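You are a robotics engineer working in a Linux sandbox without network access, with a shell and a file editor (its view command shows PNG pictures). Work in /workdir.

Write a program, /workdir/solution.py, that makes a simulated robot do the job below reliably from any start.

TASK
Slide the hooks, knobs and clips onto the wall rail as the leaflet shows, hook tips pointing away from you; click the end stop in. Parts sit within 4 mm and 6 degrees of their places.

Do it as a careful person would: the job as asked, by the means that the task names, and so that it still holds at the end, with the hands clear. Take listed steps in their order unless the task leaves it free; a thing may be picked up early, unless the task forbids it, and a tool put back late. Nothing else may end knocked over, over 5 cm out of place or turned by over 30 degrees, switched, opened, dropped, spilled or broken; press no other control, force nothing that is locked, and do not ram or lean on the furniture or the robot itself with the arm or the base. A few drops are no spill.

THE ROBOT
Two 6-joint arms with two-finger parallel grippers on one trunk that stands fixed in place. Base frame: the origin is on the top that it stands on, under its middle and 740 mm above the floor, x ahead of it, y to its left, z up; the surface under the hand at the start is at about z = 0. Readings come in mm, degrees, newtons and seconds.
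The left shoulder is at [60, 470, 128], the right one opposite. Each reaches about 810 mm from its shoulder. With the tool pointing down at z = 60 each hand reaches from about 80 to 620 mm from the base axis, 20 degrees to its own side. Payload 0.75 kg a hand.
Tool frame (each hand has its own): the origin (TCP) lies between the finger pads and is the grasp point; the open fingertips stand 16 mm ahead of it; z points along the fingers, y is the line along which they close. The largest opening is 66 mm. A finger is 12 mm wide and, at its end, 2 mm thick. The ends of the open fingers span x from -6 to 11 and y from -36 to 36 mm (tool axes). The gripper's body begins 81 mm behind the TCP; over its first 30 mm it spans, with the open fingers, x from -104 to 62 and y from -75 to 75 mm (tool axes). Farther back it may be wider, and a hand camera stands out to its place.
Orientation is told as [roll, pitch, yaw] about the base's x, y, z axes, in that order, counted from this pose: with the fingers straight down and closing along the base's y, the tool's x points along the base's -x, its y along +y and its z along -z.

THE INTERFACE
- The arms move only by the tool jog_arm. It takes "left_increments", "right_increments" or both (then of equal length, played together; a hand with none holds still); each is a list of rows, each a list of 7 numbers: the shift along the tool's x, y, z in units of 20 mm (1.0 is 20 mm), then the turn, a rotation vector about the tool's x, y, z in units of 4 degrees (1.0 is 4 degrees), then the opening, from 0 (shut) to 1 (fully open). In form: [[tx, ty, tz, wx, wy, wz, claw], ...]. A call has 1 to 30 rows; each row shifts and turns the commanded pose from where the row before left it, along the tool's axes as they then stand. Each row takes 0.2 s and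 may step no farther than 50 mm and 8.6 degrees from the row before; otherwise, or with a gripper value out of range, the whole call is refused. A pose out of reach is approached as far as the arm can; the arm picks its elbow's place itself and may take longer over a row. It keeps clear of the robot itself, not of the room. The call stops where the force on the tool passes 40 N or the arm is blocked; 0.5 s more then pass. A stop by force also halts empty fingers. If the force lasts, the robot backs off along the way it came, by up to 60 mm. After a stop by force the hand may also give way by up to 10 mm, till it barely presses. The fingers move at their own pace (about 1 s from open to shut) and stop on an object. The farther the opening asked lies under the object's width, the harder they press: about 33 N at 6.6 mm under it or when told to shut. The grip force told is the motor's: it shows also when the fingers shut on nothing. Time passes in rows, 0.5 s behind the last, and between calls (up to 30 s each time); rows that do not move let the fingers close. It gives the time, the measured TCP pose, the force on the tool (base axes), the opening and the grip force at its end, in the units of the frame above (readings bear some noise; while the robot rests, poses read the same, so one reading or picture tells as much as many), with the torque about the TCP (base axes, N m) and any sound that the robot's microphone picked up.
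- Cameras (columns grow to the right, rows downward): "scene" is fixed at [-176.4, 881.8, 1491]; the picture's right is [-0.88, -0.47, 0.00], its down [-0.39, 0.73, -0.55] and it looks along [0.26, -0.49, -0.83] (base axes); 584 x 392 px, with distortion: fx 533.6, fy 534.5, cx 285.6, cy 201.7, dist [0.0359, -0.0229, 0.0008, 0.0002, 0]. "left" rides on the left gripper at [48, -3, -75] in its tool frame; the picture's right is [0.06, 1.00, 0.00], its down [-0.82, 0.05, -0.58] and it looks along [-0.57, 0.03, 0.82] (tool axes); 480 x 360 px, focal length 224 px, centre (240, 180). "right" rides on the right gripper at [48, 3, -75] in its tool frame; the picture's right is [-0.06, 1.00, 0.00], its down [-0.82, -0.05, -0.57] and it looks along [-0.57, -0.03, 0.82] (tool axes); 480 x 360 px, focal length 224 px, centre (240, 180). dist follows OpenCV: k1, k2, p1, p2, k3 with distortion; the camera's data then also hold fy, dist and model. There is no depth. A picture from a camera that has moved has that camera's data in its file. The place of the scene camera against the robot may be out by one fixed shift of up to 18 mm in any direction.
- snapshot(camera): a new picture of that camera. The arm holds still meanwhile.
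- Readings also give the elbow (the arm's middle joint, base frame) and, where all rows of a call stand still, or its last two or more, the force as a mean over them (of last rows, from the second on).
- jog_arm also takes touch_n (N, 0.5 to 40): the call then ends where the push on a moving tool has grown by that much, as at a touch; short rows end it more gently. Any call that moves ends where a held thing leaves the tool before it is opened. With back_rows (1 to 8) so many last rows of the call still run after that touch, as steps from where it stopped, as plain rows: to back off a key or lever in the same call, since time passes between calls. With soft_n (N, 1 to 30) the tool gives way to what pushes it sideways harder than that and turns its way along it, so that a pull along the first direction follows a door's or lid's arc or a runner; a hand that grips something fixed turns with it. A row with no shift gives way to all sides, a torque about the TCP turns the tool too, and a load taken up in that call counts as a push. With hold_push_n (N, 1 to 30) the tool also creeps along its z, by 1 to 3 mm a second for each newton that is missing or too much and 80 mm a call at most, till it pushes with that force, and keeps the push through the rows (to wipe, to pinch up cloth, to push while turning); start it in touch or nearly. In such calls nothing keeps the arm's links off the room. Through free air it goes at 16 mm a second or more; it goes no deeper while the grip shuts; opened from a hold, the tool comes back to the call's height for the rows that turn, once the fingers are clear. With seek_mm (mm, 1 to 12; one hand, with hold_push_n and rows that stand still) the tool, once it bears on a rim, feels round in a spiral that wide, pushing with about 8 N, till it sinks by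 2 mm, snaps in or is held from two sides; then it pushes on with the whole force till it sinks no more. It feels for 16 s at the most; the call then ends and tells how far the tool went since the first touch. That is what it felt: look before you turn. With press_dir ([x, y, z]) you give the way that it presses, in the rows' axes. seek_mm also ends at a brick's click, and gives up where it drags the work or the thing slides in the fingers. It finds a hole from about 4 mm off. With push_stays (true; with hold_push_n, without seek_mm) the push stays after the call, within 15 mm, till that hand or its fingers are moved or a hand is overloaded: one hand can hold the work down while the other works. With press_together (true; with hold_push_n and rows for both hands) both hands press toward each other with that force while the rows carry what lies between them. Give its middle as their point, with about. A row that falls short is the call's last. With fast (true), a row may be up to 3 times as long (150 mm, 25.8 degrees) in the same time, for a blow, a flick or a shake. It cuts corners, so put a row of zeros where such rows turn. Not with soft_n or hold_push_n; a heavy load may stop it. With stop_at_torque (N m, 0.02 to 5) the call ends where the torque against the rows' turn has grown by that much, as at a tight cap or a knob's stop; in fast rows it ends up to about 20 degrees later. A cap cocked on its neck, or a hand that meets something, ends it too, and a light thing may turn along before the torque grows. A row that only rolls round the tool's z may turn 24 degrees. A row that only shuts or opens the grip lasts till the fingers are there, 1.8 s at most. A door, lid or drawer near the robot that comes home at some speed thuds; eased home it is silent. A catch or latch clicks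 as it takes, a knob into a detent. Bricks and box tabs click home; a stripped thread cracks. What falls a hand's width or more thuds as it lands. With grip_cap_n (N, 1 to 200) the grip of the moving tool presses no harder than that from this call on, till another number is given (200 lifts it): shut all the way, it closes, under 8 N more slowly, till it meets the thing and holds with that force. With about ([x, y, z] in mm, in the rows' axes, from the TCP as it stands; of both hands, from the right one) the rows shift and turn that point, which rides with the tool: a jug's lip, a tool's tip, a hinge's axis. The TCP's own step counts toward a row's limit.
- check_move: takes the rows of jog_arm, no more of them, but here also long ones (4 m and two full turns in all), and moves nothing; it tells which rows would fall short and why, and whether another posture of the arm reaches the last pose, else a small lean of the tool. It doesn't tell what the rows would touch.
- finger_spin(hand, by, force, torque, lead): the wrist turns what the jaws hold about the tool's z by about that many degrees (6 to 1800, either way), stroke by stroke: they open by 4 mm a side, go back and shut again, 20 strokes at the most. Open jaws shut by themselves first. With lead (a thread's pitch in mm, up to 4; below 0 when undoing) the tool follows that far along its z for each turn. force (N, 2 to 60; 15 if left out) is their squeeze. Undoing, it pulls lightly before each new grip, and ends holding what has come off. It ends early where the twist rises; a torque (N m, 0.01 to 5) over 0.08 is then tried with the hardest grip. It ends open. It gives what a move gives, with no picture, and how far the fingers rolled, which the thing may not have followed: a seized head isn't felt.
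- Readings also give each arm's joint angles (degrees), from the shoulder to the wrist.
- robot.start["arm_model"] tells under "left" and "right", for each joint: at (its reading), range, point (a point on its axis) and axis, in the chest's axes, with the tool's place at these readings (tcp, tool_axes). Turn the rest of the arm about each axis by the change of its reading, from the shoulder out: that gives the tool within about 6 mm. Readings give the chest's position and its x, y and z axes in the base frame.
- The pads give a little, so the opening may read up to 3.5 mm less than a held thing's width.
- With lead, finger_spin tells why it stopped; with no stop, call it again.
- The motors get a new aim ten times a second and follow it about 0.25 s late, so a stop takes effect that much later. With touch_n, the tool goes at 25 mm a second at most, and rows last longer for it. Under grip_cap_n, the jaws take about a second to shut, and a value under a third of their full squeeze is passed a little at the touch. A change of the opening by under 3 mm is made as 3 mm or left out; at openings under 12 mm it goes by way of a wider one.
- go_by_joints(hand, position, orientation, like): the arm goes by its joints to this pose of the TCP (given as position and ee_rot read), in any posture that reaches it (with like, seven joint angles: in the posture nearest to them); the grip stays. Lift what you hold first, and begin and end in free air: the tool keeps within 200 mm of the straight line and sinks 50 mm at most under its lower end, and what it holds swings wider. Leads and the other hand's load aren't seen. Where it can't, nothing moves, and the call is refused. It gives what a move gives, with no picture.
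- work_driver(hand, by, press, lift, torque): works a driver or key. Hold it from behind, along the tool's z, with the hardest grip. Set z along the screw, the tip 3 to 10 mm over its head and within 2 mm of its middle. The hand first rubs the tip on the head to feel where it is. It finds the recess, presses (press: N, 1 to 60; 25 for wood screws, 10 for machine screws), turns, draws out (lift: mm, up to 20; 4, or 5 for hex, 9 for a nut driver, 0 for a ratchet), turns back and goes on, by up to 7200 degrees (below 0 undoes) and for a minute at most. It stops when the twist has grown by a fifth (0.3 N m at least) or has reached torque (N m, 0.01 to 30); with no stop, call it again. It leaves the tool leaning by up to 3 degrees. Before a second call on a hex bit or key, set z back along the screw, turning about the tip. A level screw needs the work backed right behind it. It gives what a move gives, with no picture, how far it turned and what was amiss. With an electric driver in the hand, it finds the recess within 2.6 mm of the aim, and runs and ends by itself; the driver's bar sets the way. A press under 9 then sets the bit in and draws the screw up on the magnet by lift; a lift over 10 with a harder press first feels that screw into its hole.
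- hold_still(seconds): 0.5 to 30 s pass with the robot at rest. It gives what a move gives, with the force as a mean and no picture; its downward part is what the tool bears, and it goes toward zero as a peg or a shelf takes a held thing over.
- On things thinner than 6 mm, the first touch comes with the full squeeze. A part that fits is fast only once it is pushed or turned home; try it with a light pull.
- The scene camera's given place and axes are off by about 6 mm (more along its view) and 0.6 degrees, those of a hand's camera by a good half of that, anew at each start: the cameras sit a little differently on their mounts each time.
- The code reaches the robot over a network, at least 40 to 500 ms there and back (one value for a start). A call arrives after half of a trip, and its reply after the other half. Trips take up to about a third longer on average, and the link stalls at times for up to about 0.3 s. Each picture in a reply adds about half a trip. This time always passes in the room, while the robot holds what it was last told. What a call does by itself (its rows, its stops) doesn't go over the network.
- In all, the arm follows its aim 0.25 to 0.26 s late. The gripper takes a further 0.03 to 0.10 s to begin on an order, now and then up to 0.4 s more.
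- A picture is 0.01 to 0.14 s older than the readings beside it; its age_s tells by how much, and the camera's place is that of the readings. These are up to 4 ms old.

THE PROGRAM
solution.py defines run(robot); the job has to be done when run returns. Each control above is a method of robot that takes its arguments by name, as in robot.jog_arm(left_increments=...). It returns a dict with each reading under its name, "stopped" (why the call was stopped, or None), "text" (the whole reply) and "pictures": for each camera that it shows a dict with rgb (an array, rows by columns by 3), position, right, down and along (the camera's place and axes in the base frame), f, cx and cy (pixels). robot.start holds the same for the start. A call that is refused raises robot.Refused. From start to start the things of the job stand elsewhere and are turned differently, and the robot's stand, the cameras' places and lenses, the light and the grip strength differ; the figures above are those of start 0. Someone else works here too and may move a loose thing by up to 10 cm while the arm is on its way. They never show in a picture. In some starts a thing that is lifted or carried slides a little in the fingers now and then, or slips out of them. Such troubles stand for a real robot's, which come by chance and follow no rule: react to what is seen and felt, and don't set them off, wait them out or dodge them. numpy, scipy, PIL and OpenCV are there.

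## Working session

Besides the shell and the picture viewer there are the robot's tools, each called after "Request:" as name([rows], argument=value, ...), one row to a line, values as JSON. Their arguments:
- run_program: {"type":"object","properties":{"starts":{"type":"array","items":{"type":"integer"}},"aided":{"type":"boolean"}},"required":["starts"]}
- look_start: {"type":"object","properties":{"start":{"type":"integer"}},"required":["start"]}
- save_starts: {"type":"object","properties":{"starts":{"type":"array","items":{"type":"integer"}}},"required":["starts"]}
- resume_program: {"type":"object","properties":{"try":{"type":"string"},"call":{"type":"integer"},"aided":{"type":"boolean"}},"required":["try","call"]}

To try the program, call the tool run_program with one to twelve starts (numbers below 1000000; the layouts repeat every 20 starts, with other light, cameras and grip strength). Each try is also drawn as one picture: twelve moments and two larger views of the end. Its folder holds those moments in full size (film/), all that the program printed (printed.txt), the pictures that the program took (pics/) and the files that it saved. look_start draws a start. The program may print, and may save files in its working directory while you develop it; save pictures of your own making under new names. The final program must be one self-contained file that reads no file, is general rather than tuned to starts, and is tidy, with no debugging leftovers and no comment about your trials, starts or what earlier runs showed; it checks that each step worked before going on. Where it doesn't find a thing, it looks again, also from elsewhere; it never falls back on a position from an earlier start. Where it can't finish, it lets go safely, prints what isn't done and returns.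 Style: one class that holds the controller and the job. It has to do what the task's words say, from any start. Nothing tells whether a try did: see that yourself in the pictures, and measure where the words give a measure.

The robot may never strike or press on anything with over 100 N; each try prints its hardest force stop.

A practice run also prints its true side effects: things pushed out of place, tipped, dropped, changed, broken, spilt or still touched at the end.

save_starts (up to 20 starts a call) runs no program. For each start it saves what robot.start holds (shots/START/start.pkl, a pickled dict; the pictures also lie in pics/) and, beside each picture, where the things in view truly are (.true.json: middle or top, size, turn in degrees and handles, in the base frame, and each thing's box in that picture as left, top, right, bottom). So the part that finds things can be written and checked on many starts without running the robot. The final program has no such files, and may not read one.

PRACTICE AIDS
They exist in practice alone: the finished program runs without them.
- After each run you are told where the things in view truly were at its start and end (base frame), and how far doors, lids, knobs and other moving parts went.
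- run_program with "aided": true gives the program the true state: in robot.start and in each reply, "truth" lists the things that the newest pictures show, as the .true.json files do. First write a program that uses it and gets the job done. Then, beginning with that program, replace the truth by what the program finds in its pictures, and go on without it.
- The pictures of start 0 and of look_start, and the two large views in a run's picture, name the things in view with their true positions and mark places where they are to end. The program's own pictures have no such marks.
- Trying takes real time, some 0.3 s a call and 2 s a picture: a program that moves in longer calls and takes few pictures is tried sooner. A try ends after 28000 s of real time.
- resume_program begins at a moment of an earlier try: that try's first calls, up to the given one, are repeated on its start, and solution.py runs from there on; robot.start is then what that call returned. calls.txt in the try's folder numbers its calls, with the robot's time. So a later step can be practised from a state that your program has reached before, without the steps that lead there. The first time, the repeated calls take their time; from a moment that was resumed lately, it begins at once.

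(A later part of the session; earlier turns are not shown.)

```bash
cd /workdir && grep -v "joints allow" runs/010_start0/printed.txt | sed -n 151,300p | cut -c1-200
```

```text
[ 114  122.5]          held clip 0.58 rail-rel [ -0.4 242.6   4.7   0.   -0.5   0.1] tips in part [-0.1 -4.9 11.1] op 28.7
[ 115  125.1]     move left [ -0.8 296.1  12.1] err [-0.7  0.6  3.8] [ 0.8  0.7 -0.3] F [7.0, -4.2, 2.0] lag [-0.  -1.3  1.2  0.8 -0.3  0.1]
[ 116  125.1]     LOOK 42 left 0.11s shift [ 0.3  0.3  0.4  0.1 -0.1  0. ] jig 0.55 rail 0.84/54 [-1.  -0.1  0. ] fing 0.00
[ 116  125.1]          held clip 0.57 rail-rel [ -0.4 301.4   4.4  -0.1  -0.9   0.3] tips in part [-0.2 -5.  11.1] op 28.7
[ 117  127.1]     move left [ -1.3 308.9  12.1] err [-0.3 -1.7  3.6] [ 0.7  1.1 -0.3] F [8.6, -7.5, 0.1] lag [-0.  -1.3  1.2  0.8 -0.3  0.1]
[ 118  127.1]     LOOK 43 left 0.12s shift [1.7 0.8 0.2 0.  0.  0.1] jig 0.42 rail 0.87/53 [-1.4 -0.2  0. ] fing 0.00
[ 118  127.1]          held clip 0.58 rail-rel [ -0.4 310.8   4.3  -0.2  -0.8   0.2] tips in part [-0.1 -5.1 11.3] op 28.7
[ 118  127.1]     RELEASE left
[ 121  131.7]     move left [ -1.5 306.3  76. ] err [-3.8  2.5 -1.6] [-0.4 -0.1 -0.3] F [0.1, -0.5, -2.3] lag [ 0.  -0.9  0.3  0.6 -0.2 -0. ]
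[ 122  131.7]     LOOK 44 left 0.14s shift [ 0.9  0.5 -1.6  0.2  0.4 -0.1] jig 0.55 rail 1.00/43 [-1.1 -0.2 -0.1] fing 0.99 | clip 0.93/1.00 [ -1.3 310.4  -0.1]
[ 122  131.7] ADVANCE clip
[ 122  131.7] ADVANCE hook
[ 122  131.7]   PICK right hook 
[ 123  134.3]     move right [ 10.  -73.2  80.9] err [ 1.1 -2.7 -4.6] [-0.1  0.7 -0.1] F [-2.7, -2.0, -0.2] lag [ 0.2 -0.1 -0.6 -0.1  0.5  0.2]
[ 124  134.3]     LOOK 45 right 0.12s shift [-0.9 -1.7  0.7  0.1  0.2 -0.1] jig 0.52 rail 0.75/80 [-0.6 -0.   0. ] fing 0.99 | hook 0.94/1.00 [  9.6 -75.3  -0. ]
[ 125  135.8]     move right [  9.6 -72.8  59.9] err [2.  2.1 1.6] [-0.1 -0.  -0.3] F [0.1, -0.2, 1.7] lag [ 0.2 -0.5  0.3 -0.1 -0.   0.4]
[ 126  135.8]     LOOK 46 right 0.12s shift [-0.1  0.2  0.8  0.1  0.   0.1] jig 0.51 rail 0.72/79 [-0.4  0.1  0. ] fing 1.00 | hook 0.90/1.00 [  9.6 -75.3  -0. ]
[ 127  137.4]     move right [  9.6 -72.8  25. ] err [-0.2 -0.4  1.1] [ 0.1 -0.2  0.2] F [0.3, 0.5, 1.2] lag [ 0.2 -0.2  0.1 -0.2  0.1  0.3]
[ 128  137.4]     LOOK 47 right 0.12s shift [ 0.4  0.3  1.1  0.1 -0.   0. ] jig 0.55 rail 0.68/70 [-0.3  0.2  0. ] fing 1.00 | hook 0.96/1.00 [  9.7 -75.5  -0.1]
[ 129  138.9]     move right [  9.7 -73.   10. ] err [1.1 0.5 1. ] [ 0.1 -0.2  0.3] F [0.8, 0.3, 1.3] lag [ 0.3 -0.2  0.3 -0.3  0.1  0.1]
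[ 130  138.9]     LOOK 48 right 0.10s shift [ 0.2  0.1  0.2  0.   0.  -0. ] jig 0.51 rail 0.70/66 [-0.3  0.2  0. ] fing 0.96 | hook 0.97/1.00 [  9.7 -75.4  -0.1]
[ 131  140.1]      nudge [  9.8 -72.9   5. ] err [-1.1  1.  -0.5] [-0.2  0.1  0.1] F [1.2, 1.0, 1.8]
[ 133  141.5]     LOOK 49 right 0.09s shift [ 0.1 -0.   0.4  0.1  0.   0. ] jig 0.49 rail 0.69/61 [-0.2  0.2  0. ] fing 0.00
[ 133  141.5]          held hook 0.83 rail-rel [  8.4 -75.6  -0.3   0.3  -0.4   0. ] tips in part [-0.2  4.1  3.2] op 29.3
[ 133  141.5]   THREAD right
[ 133  141.5]     CARRY right 
[ 133  141.5]       PARK left
[ 134  143.8]         move left [-35.4 461.7 169. ] err [-1.4 -3.9  0.5] [0.4 1.  0. ] F [0.0, 0.0, -2.0] lag [-0.2 -0.4 -0.1 -0.3  0.4 -0.1]
[ 135  144.8]       move right [  8.1 -71.3  23.2] err [-2.2 -0.3 -3.8] [-0.3 -0.  -0.4] F [-0.4, 0.3, -3.4] lag [ 0.1 -0.5 -0.2 -0.6  0.4  0.8]
[ 136  144.8]       LOOK 50 right 0.09s shift [ 0.3  0.1 -0.3  0.1 -0.  -0. ] jig 0.53 rail 0.77/58 [-0.2  0.2  0. ] fing 0.00
[ 136  144.8]            held hook 0.85 rail-rel [  6.2 -76.1  16.5   0.1   0.3   0.4] tips in part [-0.1  4.   3.2] op 29.3
[ 137  147.1]       move right [-0.3 34.2 23.2] err [ 1.3 -2.1  2.1] [0.5 0.4 0.3] F [-2.5, -3.5, -0.8] lag [ 0.1 -0.2 -0.2  0.1  0.2  0.1]
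[ 138  147.1]       LOOK 51 right 0.10s shift [ 0.1 -0.1 -0.3  0.1 -0.  -0.1] jig 0.51 rail 0.86/93 [-0.1  0.7  0.1] fing 0.00
[ 138  147.1]            held hook 0.85 rail-rel [ 1.3 27.3 22.4 -0.5 -0.5 -0.5] tips in part [-0.1  4.1  3.2] op 29.3
[ 138  147.1]     LAND right 31.0 
[ 139  148.5]       move right [-0.2 35.7 18.2] err [-1.   0.1 -1.5] [-0.5  0.2  0.1] F [-2.6, -1.3, 0.1] lag [ 0.1 -0.5  0.  -0.1 -0.2  0.1]
[ 140  148.5]       LOOK 52 right 0.11s shift [-0.2  0.1  0.6 -0.1 -0.  -0. ] jig 0.44 rail 0.93/99 [-0.2  0.8  0.1] fing 0.00
[ 140  148.5]            held hook 0.85 rail-rel [-1.2 31.2 13.  -0.3  0.6 -0. ] tips in part [-0.1  4.2  3.2] op 29.3
[ 141  149.8]        nudge [-0.3 35.9 10.2] err [0.9 2.  3.4] [ 0.  -0.4  0.2] F [0.1, 1.0, 1.0]
[ 142  150.6]        nudge [-0.3 35.9 10.2] err [ 0.2 -0.  -1.4] [-0.1 -0.3  0.1] F [0.6, 1.1, 1.6]
[ 143  150.6]       LOOK 53 right 0.11s shift [ 0.3 -0.3  0.4  0.1  0.   0. ] jig 0.51 rail 0.92/112 [-0.   0.9  0.1] fing 0.00
[ 143  150.6]            held hook 0.85 rail-rel [ 0.3 30.6  5.1  0.3 -0.  -0.1] tips in part [-0.1  4.2  3.2] op 29.3
[ 144  151.8]      nudge [-0.2 36.1  4.2] err [0.6 0.5 3.4] [-0.  -0.3  0.1] F [-2.3, -4.4, 1.9]
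[ 145  153.5]     move right [-0.2 48.1  4.2] err [ 0.6 -2.2  3.2] [ 0.  -0.   0.1] F [-2.2, -4.9, 2.4] lag [ 0.  -0.3  0.  -0.2  0.3  0.4]
[ 146  153.5]     LOOK 54 right 0.11s shift [-1.1 -0.1  0.1  0.2  0.1 -0. ] jig 0.62 rail 0.94/120 [-0.1  0.8  0.1] fing 0.00
[ 146  153.5]          held hook 0.86 rail-rel [ 0.7 41.9  4.3 -0.1 -0.2 -0.1] tips in part [-0.1  4.2  3.2] op 29.3
[ 147  155.6]     move right [-0.2 64.   4.2] err [ 0.8 -3.1  3.3] [0.2 0.1 0. ] F [-2.4, -5.5, 2.2] lag [ 0.  -0.3  0.  -0.2  0.3  0.4]
[ 148  155.6]     LOOK 55 right 0.11s shift [ 0.1  0.2 -0.  -0.1  0.   0.1] jig 0.61 rail 0.93/128 [-0.1  0.7  0.1] fing 0.00
[ 148  155.6]          held hook 0.86 rail-rel [ 0.6 55.9  4.3 -0.1 -0.1 -0.2] tips in part [-0.1  4.2  3.2] op 29.3
[ 148  155.6]   SLIDE right 273.0
[ 149  158.7]     move right [ -0.3 112.9   4.2] err [ 1.3 -3.5  1.9] [0.1 0.3 0.3] F [-3.1, -5.1, 0.5] lag [ 0.  -0.3  0.  -0.2  0.3  0.4]
[ 150  158.7]     LOOK 56 right 0.12s shift [ 0.4  0.8  0.3  0.1 -0.1  0.2] jig 0.51 rail 0.96/102 [0.1 0.7 0.1] fing 0.00
[ 150  158.7]          held hook 0.77 rail-rel [  0.4 103.7   4.1   0.2  -0.1  -0.6] tips in part [-0.1  4.8  1.6] op 29.3
[ 151  160.9]     move right [ -0.2 126.5   2.6] err [ 0.7 -2.5  3.3] [0.3 0.4 0.1] F [-3.7, -6.8, 0.5] lag [ 0.  -0.3  0.  -0.2  0.3  0.4]
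[ 152  160.9]     LOOK 57 right 0.12s shift [-0.2 -0.1  0.1  0.   0.  -0. ] jig 0.54 rail 1.00/97 [0.3 0.7 0.1] fing 0.00
[ 152  160.9]          held hook 0.77 rail-rel [  0.6 118.7   4.3  -0.4  -0.3  -0.2] tips in part [-0.1  4.7  1.6] op 29.3
[ 152  160.9]     RELEASE right
[ 155  165.1]     move right [  0.6 122.5  76. ] err [-0.5 -1.9 -4.6] [-0.1  0.8  0.2] F [-2.9, -6.1, -1.2] lag [-0.  -0.5 -0.4  0.2  0.2  0.2]
[ 156  165.1]     LOOK 58 right 0.12s shift [ 0.8 -0.8 -1.8 -0.1 -0.  -0. ] jig 0.61 rail 0.85/76 [-0.3  0.7  0.1] fing 1.00 | hook 0.90/1.00 [ -0.  119.   -0.3]
[ 156  165.1] ADVANCE hook
[ 156  165.1]   PICK left hook 
[ 156  165.1]     PARK right
[ 157  168.6]       move right [ -39.4 -278.6  168.2] err [ 0.6 -0.   3.8] [ 1.  -1.2 -0.1] F [2.9, 1.3, 0.3] lag [ 0.6  0.4 -0.6 -0.6  0.8  0.9]
[ 158  171.4]     move left [ -0.  119.   85.1] err [ 1.1  5.3 -1.4] [ 0.2 -0.8 -0.2] F [-3.0, 4.5, -1.9] lag [ 0.   0.1 -1.4  0.4  0.6 -0.1]
[ 159  171.4]     LOOK 59 left 0.14s shift [ 2.2  1.5  0.4 -0.1 -0.  -0. ] jig 0.52 rail 0.99/99 [-0.6  0.7  0. ] fing 0.99 | hook 0.81/1.00 [  0.  119.1  -0.2]
[ 160  172.8]     move left [  0.  119.1  64.1] err [ 2.4 -1.7 -0.5] [-0.1 -0.2  0.2] F [0.8, -0.3, 2.1] lag [ 0.1 -1.   0.5  0.4 -0.4  0.2]
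[ 161  172.8]     LOOK 60 left 0.13s shift [ 1.1  1.   0.2 -0.   0.1  0. ] jig 0.54 rail 1.00/109 [-0.7  0.7 -0. ] fing 0.99 | hook 0.88/1.00 [ -0.2 119.   -0.3]
[ 162  174.5]     move left [ -0.2 119.   29.1] err [-0.7 -0.7 -4.2] [-0.1  0.1 -0.7] F [0.6, 0.1, 1.1] lag [ 0.  -1.1  0.1  0.3  0.2 -0.5]
[ 163  175.3]      nudge [ -0.2 119.   29.1] err [-0.8  0.1 -6. ] [-0.1 -0.  -0. ] F [2.5, -3.6, -0.5]
[ 164  176.2]      nudge [ -0.2 119.   29.1] err [-1.6  1.1  1.2] [-0.2 -0.2  0.3] F [-0.4, 0.0, -2.2]
[ 165  176.2]     LOOK 61 left 0.13s shift [0.8 0.8 0.2 0.  0.1 0.1] jig 0.53 rail 0.96/107 [-0.8  0.7 -0. ] fing 0.94 | hook 0.85/1.00 [ -0.  119.1  -0.5]
[ 166  177.7]     move left [ -0.  119.1  14.1] err [ 2.  -1.3  6.3] [0.3 0.4 0.1] F [1.0, -0.4, 1.3] lag [-0.  -1.2  0.4  0.4 -0.2 -0.1]
[ 167  178.5]      nudge [ -0.  119.1  14.1] err [0.6 0.6 0.5] [ 0.4 -0.2  0.3] F [0.9, -1.2, 0.7]
[ 168  178.5]     LOOK 62 left 0.13s shift [ 0.7  0.3  0.4 -0.1  0.   0. ] jig 0.61 rail 0.99/111 [-0.7  0.7 -0. ] fing 0.90 | hook 0.80/1.00 [  0.  119.   -0.6]
[ 169  179.7]      nudge [  0.  119.    9.2] err [0.7 0.3 0.1] [ 0.1 -0.2  0.2] F [0.2, -0.9, 1.8]
[ 171  181.0]     LOOK 63 left 0.11s shift [ 0.9  0.5 -0.1  0.1  0.1 -0.1] jig 0.63 rail 0.93/106 [-0.5  0.6 -0. ] fing 0.00
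[ 171  181.0]          held hook 0.64 rail-rel [  0.1 118.4   4.1  -0.1   0.2  -0.4] tips in part [ 0.1 -0.6  2.9] op 29.3
[ 171  181.0]   SLIDE left 273.0
[ 172  183.6]     move left [ -0.3 178.4   3.8] err [-0.1 -3.9  3.3] [-0.1  0.3 -0.2] F [2.0, -4.8, 3.1] lag [-0.1 -0.9 -0.1  0.8  0.2 -0.1]
[ 173  183.6]     LOOK 64 left 0.11s shift [ 0.8  0.4 -0.3  0.3  0.2  0. ] jig 0.62 rail 0.94/87 [-0.5  0.6  0. ] fing 0.00
[ 173  183.6]          held hook 0.75 rail-rel [ -0.3 173.5   4.8  -0.5  -0.1   0.3] tips in part [ 0.1 -0.5  2.7] op 29.3
[ 174  186.2]     move left [ -0.5 233.6   3.7] err [ 0.6 -3.7  3.8] [ 0.2  0.6 -0.3] F [2.5, -4.2, 1.5] lag [-0.1 -0.9 -0.1  0.8  0.2 -0.1]
[ 175  186.2]     LOOK 65 left 0.12s shift [ 1.3  0.4  0.  -0.1 -0.   0.1] jig 0.61 rail 0.95/61 [-0.4  0.6  0.1] fing 0.00
[ 175  186.2]          held hook 0.69 rail-rel [  0.3 228.7   4.6  -0.5  -0.1   0.3] tips in part [ 0.1 -0.6  2.8] op 29.3
[ 176  188.3]     move left [ -0.6 263.    3.8] err [ 0.6 -3.4  3.6] [ 0.2  0.8 -0.3] F [2.6, -2.6, 3.6] lag [-0.1 -0.9 -0.1  0.8  0.2 -0.1]
[ 177  188.3]     LOOK 66 left 0.13s shift [ 0.3  0.2 -0.   0.2  0.   0.1] jig 0.90 rail 1.00/61 [-0.4  0.5  0.1] fing 0.00 | clip 0.73/0.70 [ -1.1 309.9   0.1]
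[ 177  188.3]          held hook 0.60 rail-rel [  0.5 259.3   4.9  -0.4  -0.5   0.2] tips in part [ 0.  -0.5  2.5] op 29.3
[ 178  190.5]     move left [ -0.7 276.    3.5] err [ 0.4 -3.7  3.8] [ 0.6  0.7 -0.2] F [2.9, -4.2, 2.2] lag [-0.1 -0.9 -0.1  0.8  0.2 -0.1]
[ 179  190.5]     LOOK 67 left 0.13s shift [ 0.7  0.7 -0.2 -0.1  0.1 -0. ] jig 0.93 rail 1.00/60 [-0.3  0.5  0.1] fing 0.00 | clip 0.74/0.54 [ -1.3 310.    0. ]
[ 179  190.5]          held hook 0.53 rail-rel [ -0.3 271.6   5.1  -0.5  -0.5   0.2] tips in part [ 0.  -0.5  2.4] op 29.3
[ 180  191.9]     move left [ -0.7 276.    3.4] err [ 0.6 -3.1  3.9] [ 0.4  0.6 -0.1] F [1.8, -4.3, 10.7] lag [-0.1 -0.9 -0.1  0.8  0.2 -0.1]
[ 181  191.9]     LOOK 68 left 0.13s shift [ 1.1  1.  -0.2  0.1  0.   0.1] jig 0.92 rail 0.98/60 [-0.3  0.4  0.1] fing 0.00 | clip 0.76/0.56 [ -1.3 310.1   0.1]
[ 181  191.9]          held hook 0.55 rail-rel [ -0.4 271.8   5.   -0.6  -0.6   0.2] tips in part [ 0.  -0.5  2.4] op 29.3
[ 181  191.9]     RELEASE left
[ 184  196.1]     move left [ -0.7 272.5  76. ] err [-0.1 -1.3  0.8] [-0.2  0.1  0. ] F [0.5, 0.0, -2.6] lag [-0.1 -1.   0.3  0.6 -0.1 -0. ]
[ 185  196.1]     LOOK 69 left 0.16s shift [ 1.3  0.6 -1.2  0.2  0.2 -0.1] jig 0.80 rail 1.00/45 [-0.2  0.3  0.1] fing 1.00 | hook 0.83/1.00 [ -0.2 272.5   1.1] | clip 0.87/0.76 [ -0.8 310.4  -0.2]
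[ 185  196.1] ADVANCE hook
```

View /workdir/runs/010_start0/film.png

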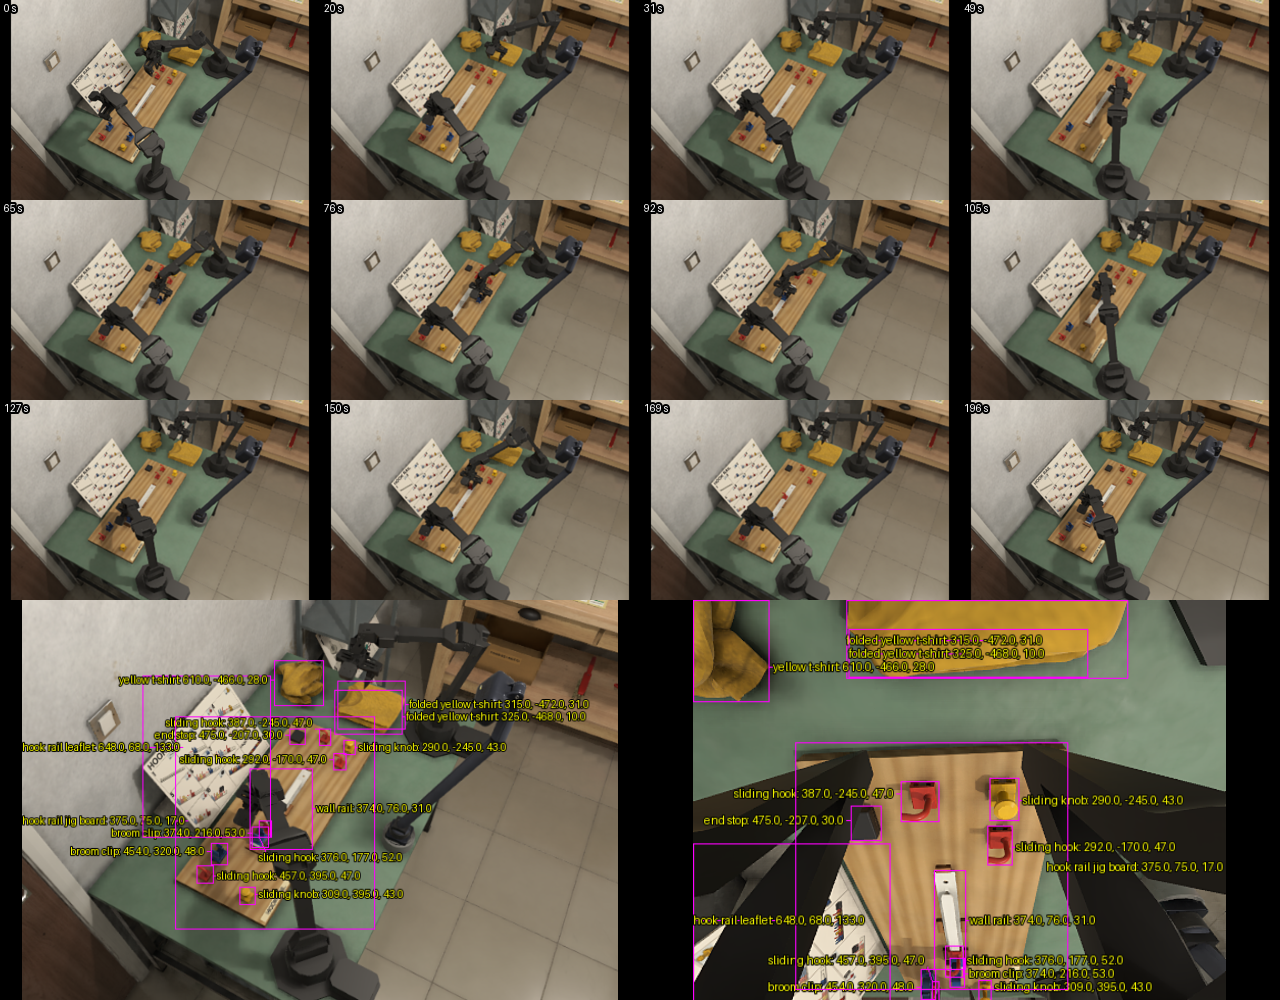

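```bash
cd /workdir && cat dev/show.py dev/zoom.py; ls shots/0 shots/0/pics; python - <<'E'
import json,glob
import numpy as np
seen={}
for n in range(40):
    things={}
    for f in glob.glob(f'shots/{n}/pics/*.true.json'):
        d=json.load(open(f))
        if n==0 and 'scene' in f: print(json.dumps(d)[:1500])
E
ls runs/009_start0 | head -50; ls *.png
```

```text
import sys,pickle,cv2,numpy as np
def show(files,cols=2,s=2,rot=True,out='/workdir/z.png'):
    ims=[]
    for f in files:
        im=pickle.load(open(f,'rb'))['pic']['rgb'][:,:,::-1] if f.endswith('pkl') else cv2.imread(f)
        im=np.ascontiguousarray(im[::-1,::-1] if rot else im)
        im=cv2.resize(im,(int(480*s),int(360*s)),interpolation=cv2.INTER_CUBIC)
        cv2.putText(im,f.split('/')[-1],(5,20),0,0.6,(0,255,255),2); ims.append(im)
    while len(ims)%cols: ims.append(ims[0]*0)
    cv2.imwrite(out,np.vstack([np.hstack(ims[i:i+cols]) for i in range(0,len(ims),cols)]))
if __name__=='__main__':
    show(sys.argv[3:],int(sys.argv[1]),float(sys.argv[2]))
import sys,pickle,cv2,numpy as np
# zoom.py out scale file x0 y0 x1 y1 [file ...]  (unrotated pixel coords with ticks)
def crop(f,x0,y0,x1,y1,s):
    im=pickle.load(open(f,'rb'))['pic']['rgb'][:,:,::-1] if f.endswith('pkl') else cv2.imread(f)
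    c=cv2.resize(np.ascontiguousarray(im[y0:y1,x0:x1]),None,fx=s,fy=s,interpolation=cv2.INTER_CUBIC)
    for x in range((x0+9)//10*10,x1,10):
        cv2.line(c,((x-x0)*s,0),((x-x0)*s,6),(0,255,0),1)
        if x%20==0: cv2.putText(c,str(x),((x-x0)*s-12,18),0,0.4,(0,255,0),1)
    for y in range((y0+9)//10*10,y1,10):
        cv2.line(c,(0,(y-y0)*s),(6,(y-y0)*s),(0,255,0),1)
        if y%20==0: cv2.putText(c,str(y),(8,(y-y0)*s+4),0,0.4,(0,255,0),1)
    return c
s=int(sys.argv[1]);a=sys.argv[2:]
cs=[crop(a[i],*map(int,a[i+1:i+5]),s) for i in range(0,len(a),5)]
H=max(c.shape[0] for c in cs)
cv2.imwrite('/workdir/z.png',np.hstack([np.pad(c,((0,H-c.shape[0]),(0,4),(0,0))) for c in cs]))
shots/0:
pics
start.pkl

shots/0/pics:
000_left.json
000_left.png
000_left.true.json
000_right.json
000_right.png
000_right.true.json
000_scene.json
000_scene.png
000_scene.true.json
{"time_s": 0.0, "things": [{"name": "broom clip", "centre": [455.0, 320.0, 48.0], "size": [44.0, 30.0, 54.0], "yaw": -90.0, "tilt": 0, "foot_top_z": [21.0, 75.0], "box": [185, 238, 201, 259]}, {"name": "sliding hook", "centre": [292.0, -170.0, 47.0], "size": [32.0, 34.0, 53.0], "yaw": -90.0, "tilt": 0, "foot_top_z": [21.0, 74.0], "box": [305, 150, 317, 166]}, {"name": "sliding knob", "centre": [310.0, 395.0, 43.0], "size": [32.0, 30.0, 44.0], "yaw": -90.0, "tilt": 0, "foot_top_z": [21.0, 65.0], "box": [213, 281, 227, 298]}, {"name": "sliding hook", "centre": [387.0, -245.0, 47.0], "size": [32.0, 34.0, 53.0], "yaw": -90.0, "tilt": 0, "foot_top_z": [21.0, 74.0], "box": [291, 127, 302, 142]}, {"name": "broom clip", "centre": [310.0, 320.0, 48.0], "size": [44.0, 30.0, 54.0], "yaw": -90.0, "tilt": 0, "foot_top_z": [21.0, 75.0], "box": [225, 258, 241, 279]}, {"name": "sliding hook", "centre": [387.0, -170.0, 47.0], "size":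 [32.0, 34.0, 53.0], "yaw": -90.0, "tilt": 0, "foot_top_z": [21.0, 74.0], "box": [281, 140, 293, 156]}, {"name": "sliding knob", "centre": [290.0, -245.0, 43.0], "size": [32.0, 30.0, 44.0], "yaw": -90.0, "tilt": 0, "foot_top_z": [21.0, 65.0], "box": [315, 137, 326, 151]}, {"name": "sliding hook", "centre": [457.0, 395.0, 47.0], "size": [32.0, 34.0, 53.0], "yaw": -90.0, "tilt": 0, "foot_top_z": [21.0, 74.0], "box": [171, 260, 187, 277]}, {"name": "end stop", "centre": [475.0, -207.0, 30.0], "size": [48.0, 40.0, 19.0], "yaw": -90.0, "tilt": 0, "foot_top_z": [21.0, 4
calls.txt
film
film.png
l00.pkl
l01.pkl
l02.pkl
l03.pkl
l04.pkl
l05.pkl
l06.pkl
l07.pkl
l08.pkl
l09.pkl
l10.pkl
l11.pkl
l12.pkl
l13.pkl
l14.pkl
l15.pkl
l16.pkl
l17.pkl
l18.pkl
l19.pkl
l20.pkl
l21.pkl
l22.pkl
l23.pkl
log.pk
pics
printed.txt
r00.pkl
r01.pkl
r02.pkl
r03.pkl
r04.pkl
r05.pkl
r06.pkl
r07.pkl
r08.pkl
r09.pkl
r10.pkl
r11.pkl
r12.pkl
r13.pkl
r14.pkl
r15.pkl
r16.pkl
r17.pkl
r18.pkl
r19.pkl
m0.png
m1.png
z.png
z1.png
```

```bash
cd /workdir && python - <<'E'
import json,glob,cv2
import numpy as np
# rectify the leaflet from the scene picture for all 40 starts
ims=[]
for n in range(20):
    d=json.load(open(f'shots/{n}/pics/000_scene.true.json'))
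    t=[t for t in d['things'] if 'leaflet' in t['name']][0]
    x0,y0,x1,y1=t['box']
    im=cv2.imread(f'shots/{n}/pics/000_scene.png')[y0:y1,x0:x1]
    ims.append(cv2.resize(im,(300,330),interpolation=cv2.INTER_CUBIC))
    print(n,t['centre'],t['size'],t['yaw'],t['box'])
cv2.imwrite('z.png',np.vstack([np.hstack(ims[i:i+5]) for i in range(0,20,5)]))
E
```

```text
0 [648.0, 68.0, 133.0] [420.0, 193.0, 265.0] -90.0 [118, 74, 243, 230]
1 [641.0, 128.0, 133.0] [420.0, 193.0, 265.0] -90.0 [322, 101, 432, 239]Traceback (most recent call last):
  File "<stdin>", line 10, in <module>
cv2.error: OpenCV(4.12.0) /io/opencv/modules/imgproc/src/resize.cpp:4208: error: (-215:Assertion failed) !ssize.empty() in function 'resize'
```

View /workdir/z.png

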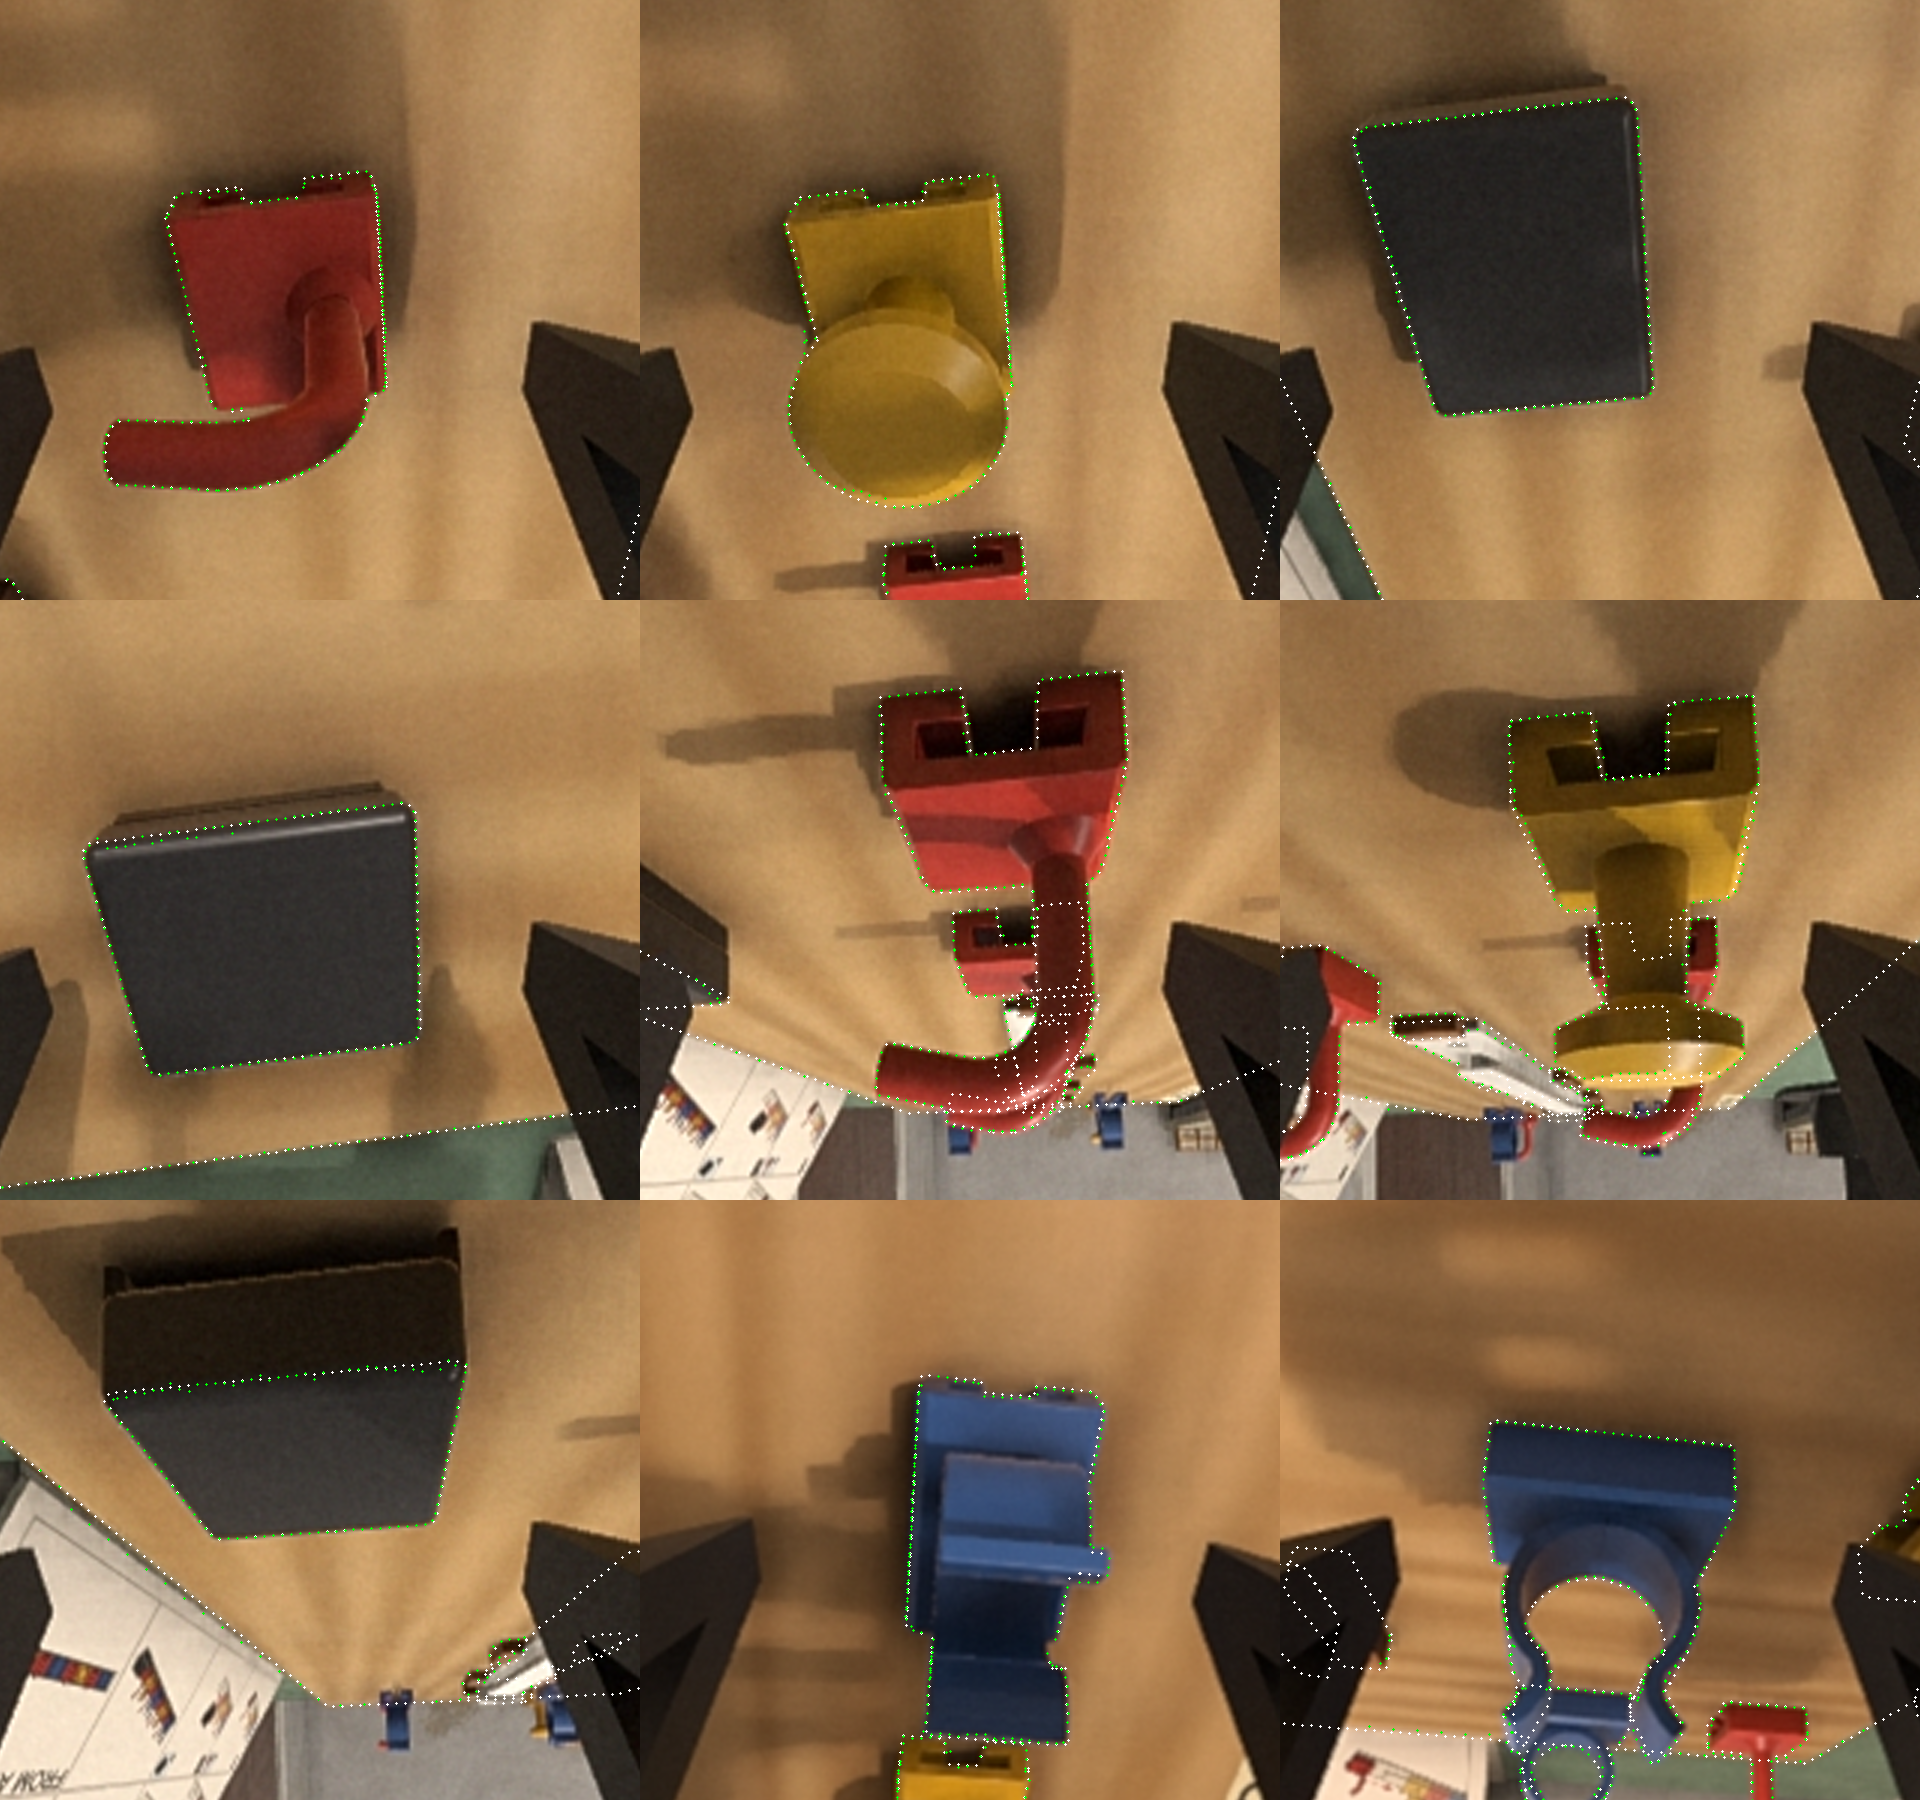

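```bash
cd /workdir && python - <<'E'
import json,glob,cv2,pickle
import numpy as np
# rectify the leaflet from the scene picture for 20 starts
ims=[]
for n in range(20):
    d=json.load(open(f'shots/{n}/pics/000_scene.true.json'))
    t=[t for t in d['things'] if 'leaflet' in t['name']]
    if not t: print(n,'none'); ims.append(np.zeros((230,380,3),np.uint8)); continue
    t=t[0]
    p=pickle.load(open(f'shots/{n}/start.pkl','rb'))['pictures']['scene']
    c=np.array(t['centre'])
    u,v=np.meshgrid(np.linspace(220,-220,380),np.linspace(1.08,-1.08,230))
    P=np.dstack([c[0]-25+v*78,c[1]+u,c[2]+v*130])
    R=np.array([p['right'],p['down'],p['along']]); q=(P-p['position'])@R.T
    px=(q[...,:2]/q[...,2:]*p['f']+[p['cx'],p['cy']]).astype(np.float32)
    ims.append(cv2.remap(p['rgb'][:,:,::-1].copy(),px,None,cv2.INTER_CUBIC))
    print(n,t['centre'],t['box'],p['position'])
cv2.imwrite('z.png',np.vstack([np.hstack(ims[i:i+4]) for i in range(0,20,4)]))
E
```

```text
0 [648.0, 68.0, 133.0] [118, 74, 243, 230] [-176.4  881.8 1491. ]
1 [641.0, 128.0, 133.0] [322, 101, 432, 239] [ -372.4 -1015.1  1149.3]
2 [640.0, 125.0, 133.0] [-19, -3, 238, 250] [-42.1 543.1 849.8]
3 [640.0, 25.0, 133.0] [347, 51, 508, 261] [  -6.3 -648.  1136.6]
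4 [640.0, 75.0, 133.0] [304, 138, 402, 238] [ -858.2 -1364.6  1188. ]
5 [640.0, 125.0, 133.0] [5, 54, 222, 277] [ 34.1 802.2 625.9]
6 [640.0, 25.0, 133.0] [56, 53, 221, 260] [  -5.5  797.8 1056.3]
7 [640.0, 75.0, 133.0] [308, 123, 407, 232] [ -687.2 -1188.4  1548.6]
8 [640.0, 25.0, 133.0] [364, 48, 590, 285] [  92.6 -745.7  467.1]
9 [640.0, 75.0, 133.0] [50, 61, 224, 261] [-106.   796.6 1060.3]
10 [640.0, 25.0, 133.0] [350, 57, 524, 276] [ 147.3 -517.2  826.4]
11 [640.0, 75.0, 133.0] [-16, -3, 233, 245] [ 18.7 504.2 870.4]
12 [640.0, 75.0, 133.0] [325, 111, 450, 248] [ -376.5 -1120.9  1008.3]
13 [640.0, 75.0, 133.0] [56, 52, 222, 249] [-110.5  868.5  992.1]
14 [640.0, 75.0, 133.0] [285, 142, 382, 241] [ -836.4 -1351.   1231.9]
15 [640.0, 75.0, 133.0] [316, 143, 403, 250] [ -418.4 -1620.2  1195.5]
16 [640.0, 75.0, 133.0] [330, 102, 443, 254] [ -176.  -1001.2  1274.3]
17 [640.0, 75.0, 133.0] [66, 64, 243, 255] [-203.7  774.5 1027.5]
18 [640.0, 75.0, 133.0] [343, 39, 514, 236] [ 129.8 -216.9  972.8]
19 [640.0, 75.0, 133.0] [-19, 25, 200, 286] [151.  745.  687.6]
```

View /workdir/z.png

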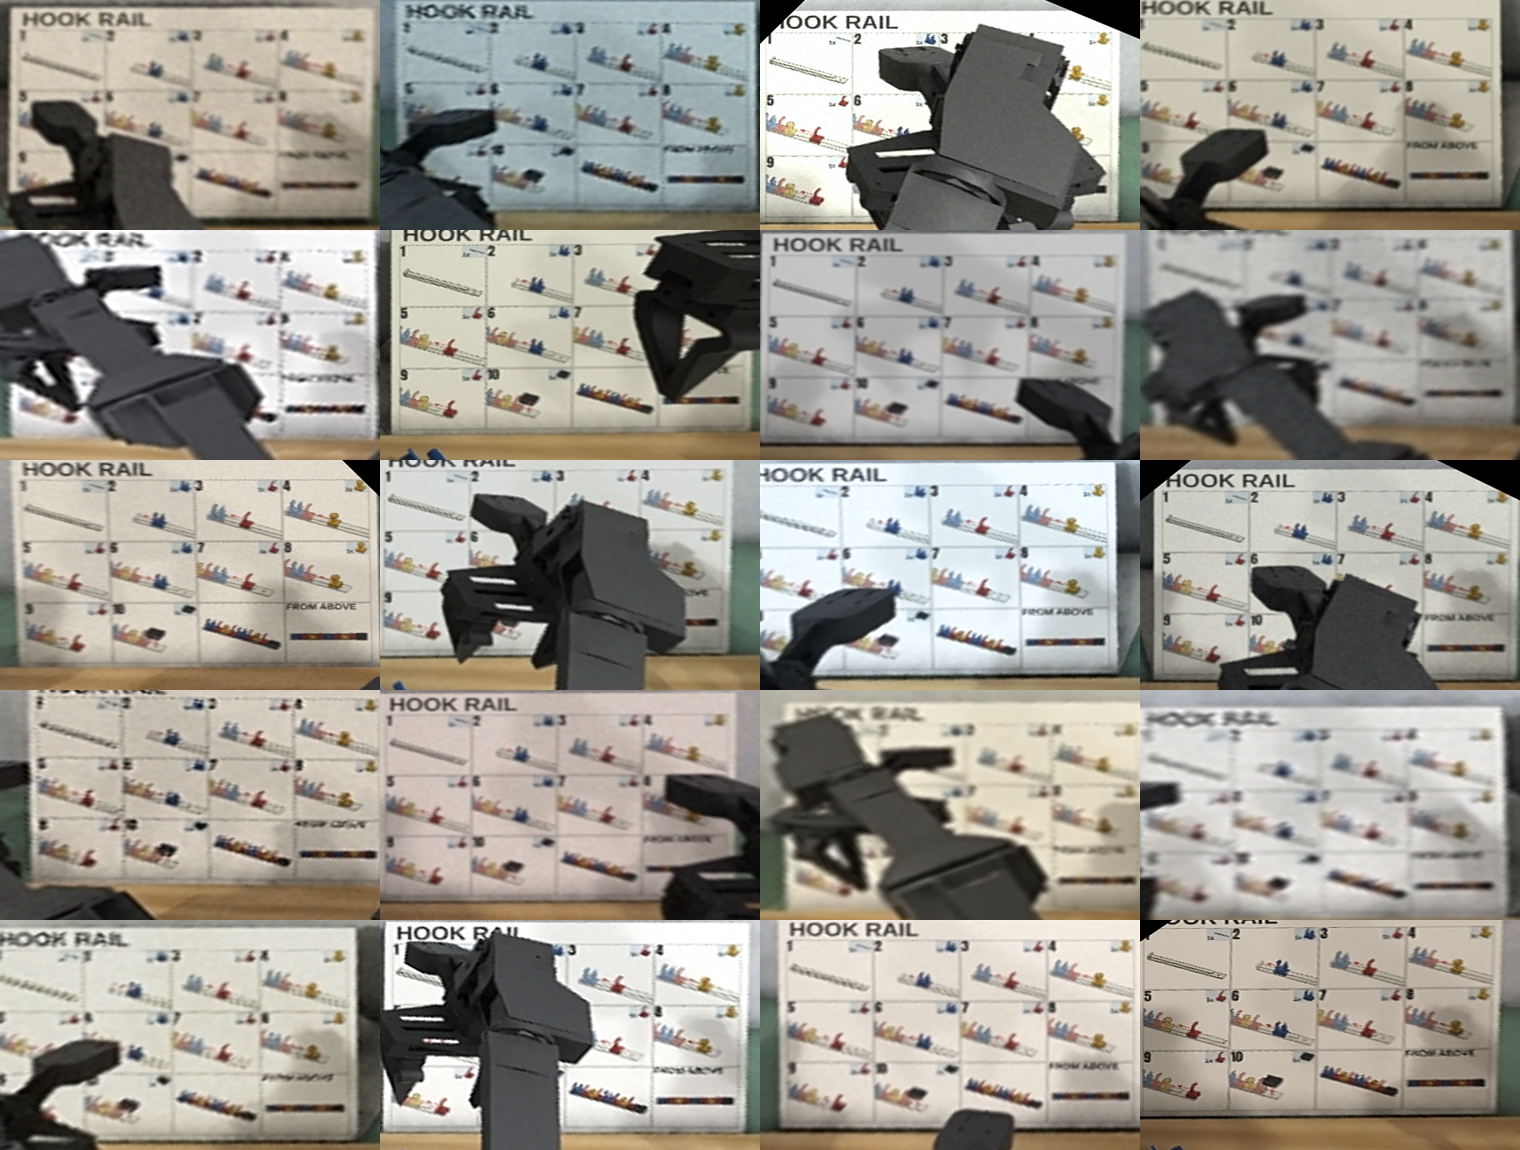

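```bash
cd /workdir && python - <<'E'
import pickle,sys
sys.path.insert(0,'dev')
from job import *
np.set_printoptions(precision=2,suppress=True,linewidth=200)
d=pickle.load(open('runs/009_start0/l03.pkl','rb'))
print(d.keys()); 
for k,v in d.items():
    if k!='pic': print(k, str(v)[:600])
print({k:v for k,v in d['pic'].items() if k!='rgb'})
s=pickle.load(open('shots/0/start.pkl','rb'))
print({k:v for k,v in s['pictures']['left'].items() if k!='rgb'})
print(s['text'])
E
sed -n 1,60p dev/ex.py; head -30 runs/010_start0/calls.txt | cut -c1-200
```

```text
dict_keys(['stopped', 'text', 'clock', 'left_position', 'left_ee_rot', 'left_force', 'left_mean force', 'left_ft_torque', 'left_opening', 'left_finger_force', 'left_joint angles', 'left_elbow', 'right_position', 'right_ee_rot', 'right_force', 'right_mean force', 'right_ft_torque', 'right_opening', 'right_finger_force', 'right_joint angles', 'right_elbow', "left joints allow a turn about the tool's z of", 'chest position', 'chest axes', 'truth', 'pic', 'hand'])
stopped None
text clock: 197.7
left_position: [341.8, 153.4, 136.8]
left_ee_rot: [6.5, 17.0, 97.7]
left_force: [1.8, -2.0, 0.0]
left_mean force: [2.38, -1.84, -0.45]
left_ft_torque: [-0.06, -0.05, 0.07]
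left_opening: 29.9
left_finger_force: 0.0
left_joint angles: [40.8, 8.8, 0.0, 98.4, 17.8, 65.3, 131.0]
left_elbow: [138.9, 400.9, 414.9]
right_position: [331.2, -303.6, 248.1]
right_ee_rot: [0.4, -0.6, 89.6]
right_force: [0.6, 0.6, 0.1]
right_mean force: [0.91, 0.58, -0.08]
right_ft_torque: [0.01, 0.01, -0.04]
right_opening: 29.9
right_finger_force: 0.1
right_joint angles: [31.1, -7.7, 0.0, 94.9, 0.7, 92.8, -58.
clock 197.7
left_position [341.8, 153.4, 136.8]
left_ee_rot [6.5, 17.0, 97.7]
left_force [1.8, -2.0, 0.0]
left_mean force [2.38, -1.84, -0.45]
left_ft_torque [-0.06, -0.05, 0.07]
left_opening 29.9
left_finger_force 0.0
left_joint angles [40.8, 8.8, 0.0, 98.4, 17.8, 65.3, 131.0]
left_elbow [138.9, 400.9, 414.9]
right_position [331.2, -303.6, 248.1]
right_ee_rot [0.4, -0.6, 89.6]
right_force [0.6, 0.6, 0.1]
right_mean force [0.91, 0.58, -0.08]
right_ft_torque [0.01, 0.01, -0.04]
right_opening 29.9
right_finger_force 0.1
right_joint angles [31.1, -7.7, 0.0, 94.9, 0.7, 92.8, -58.5]
right_elbow [76.0, -459.8, 433.0]
left joints allow a turn about the tool's z of [300.0, -40.0]
chest position [-0.1, 0.1, 127.9]
chest axes [[1.0, 0.0, 0.0], [0.0, 1.0, 0.0], [0.0, 0.0, 1.0]]
truth [{'name': 'broom clip', 'centre': [455.0, 320.0, 48.0], 'size': [44.0, 30.0, 54.0], 'yaw': -90.0, 'tilt': 0, 'foot_top_z': [21.0, 75.0]}, {'name': 'sliding hook', 'centre': [292.0, -170.0, 47.0], 'size': [32.0, 34.0, 53.0], 'yaw': -90.0, 'tilt': 0, 'foot_top_z': [21.0, 74.0]}, {'name': 'sliding knob', 'centre': [310.0, 395.0, 43.0], 'size': [32.0, 30.0, 44.0], 'yaw': -90.0, 'tilt': 0, 'foot_top_z': [21.0, 65.0]}, {'name': 'sliding hook', 'centre': [387.0, -245.0, 47.0], 'size': [32.0, 34.0, 53.0], 'yaw': -90.0, 'tilt': 0, 'foot_top_z': [21.0, 74.0]}, {'name': 'broom clip', 'centre': [310.0, 32
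hand left
{'position': array([356.2, 130. , 222. ]), 'right': array([-0.98, -0.16,  0.12]), 'down': array([-0.11,  0.94,  0.31]), 'along': array([-0.17,  0.29, -0.94]), 'f': 224.2, 'cx': 240.0, 'cy': 180.0, 'age_s': 0.045}
{'position': array([321.4, 345.8, 361.9]), 'right': array([-0.06,  1.  ,  0.01]), 'down': array([0.82, 0.05, 0.57]), 'along': array([ 0.57,  0.04, -0.82]), 'f': 224.2, 'cx': 240.0, 'cy': 180.0, 'age_s': 0.025}
clock: 0.0
left_position: [368.6, 350.0, 286.7]
left_ee_rot: [0.3, 0.5, 0.0]
left_force: [0.3, -0.7, 0.0]
left_ft_torque: [-0.05, -0.02, 0.01]
left_opening: 66.1
left_finger_force: 0.0
left_joint angles: [21.4, -4.0, 0.0, 83.5, -0.1, 101.1, 21.3]
left_elbow: [96.1, 455.9, 431.1]
right_position: [350.8, -48.7, 230.0]
right_ee_rot: [-0.8, 0.5, 0.1]
right_force: [-0.3, -1.1, 0.0]
right_ft_torque: [0.02, 0.03, -0.03]
right_opening: 66.1
right_finger_force: 0.2
right_joint angles: [55.4, 38.7, 0.0, 30.9, 0.0, 111.4, 55.2]
right_elbow: [192.9, -276.9, 325.0]
chest position: [-0.1, 0.1, 127.9]
chest axes: [[1.0, 0.0004, 0.0], [-0.0004, 1.0, 0.0], [0.0, 0.0, 1.0]]
import numpy as np, time, os, pickle
from scipy.spatial.transform import Rotation as Rot
R0=np.diag([-1.,1,-1])
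def rpy(r): return Rot.from_euler('xyz',r,degrees=True).as_matrix()@R0
class C:
    def __init__(s,robot):
        s.r=robot; s.o=robot.start; s.n=0
        s.p={h:np.array(s.o[h+'_position'],float) for h in('left','right')}
        s.R={h:rpy(s.o[h+'_ee_rot']) for h in('left','right')}
        s.g={'left':1.,'right':1.}
    def go(s,h,p,r=None,g=None,step=25,hold=0,quiet=False,**k):
        p=np.array(p,float); R=s.R[h] if r is None else rpy(r)
        if g is not None: s.g[h]=g
        rv=Rot.from_matrix(s.R[h].T@R).as_rotvec(degrees=True)
        n=int(max(1,np.ceil(np.linalg.norm(p-s.p[h])/step),np.ceil(np.linalg.norm(rv)/6)))
        rows=[];Rc=s.R[h];d=(p-s.p[h])/n
        for i in range(n):
            rows.append([*(Rc.T@d/20),*(rv/n/4),s.g[h]]); Rc=Rc@Rot.from_rotvec(rv/n,degrees=True).as_matrix()
        rows+=[[0]*6+[s.g[h]]]*hold
        for i in range(0,len(rows),30):
            o=s.o=s.r.jog_arm(**{h+'_increments':[[float(v) for v in r] for r in rows[i:i+30]]},**k)
        s.p[h]=p;s.R[h]=R
        if not quiet: print(h,'cmd',p,r,'->',o[h+'_position'],o[h+'_ee_rot'],o[h+'_force'],o[h+'_opening'],o['stopped'],'t',o['clock'])
        return o
    def snap(s,h,name):
        o=s.r.snapshot(camera=h)
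        d={k:v for k,v in s.o.items() if k not in('pictures',)}
        d['pic']=o['pictures'][h]; d['truth']=o.get('truth'); d['hand']=h
        pickle.dump(d,open(f'{name}.pkl','wb'))
        return o
1 3.4 s jog_arm
2 7.5 s jog_arm
3 9.8 s jog_arm
4 10.0 s snapshot
5 11.9 s jog_arm
6 12.1 s snapshot
7 14.0 s jog_arm
8 14.2 s snapshot
9 15.8 s jog_arm
10 15.9 s snapshot
11 17.7 s jog_arm
12 17.9 s snapshot
13 19.8 s jog_arm
14 19.9 s snapshot
15 21.6 s jog_arm
16 21.8 s snapshot
17 24.0 s jog_arm
18 25.9 s jog_arm
19 26.0 s snapshot
20 27.3 s jog_arm
21 27.4 s snapshot
22 29.1 s jog_arm
23 29.2 s snapshot
24 31.1 s jog_arm
25 31.3 s snapshot
26 33.0 s jog_arm
27 33.1 s snapshot
28 34.7 s jog_arm
29 34.9 s snapshot
30 36.2 s jog_arm
```

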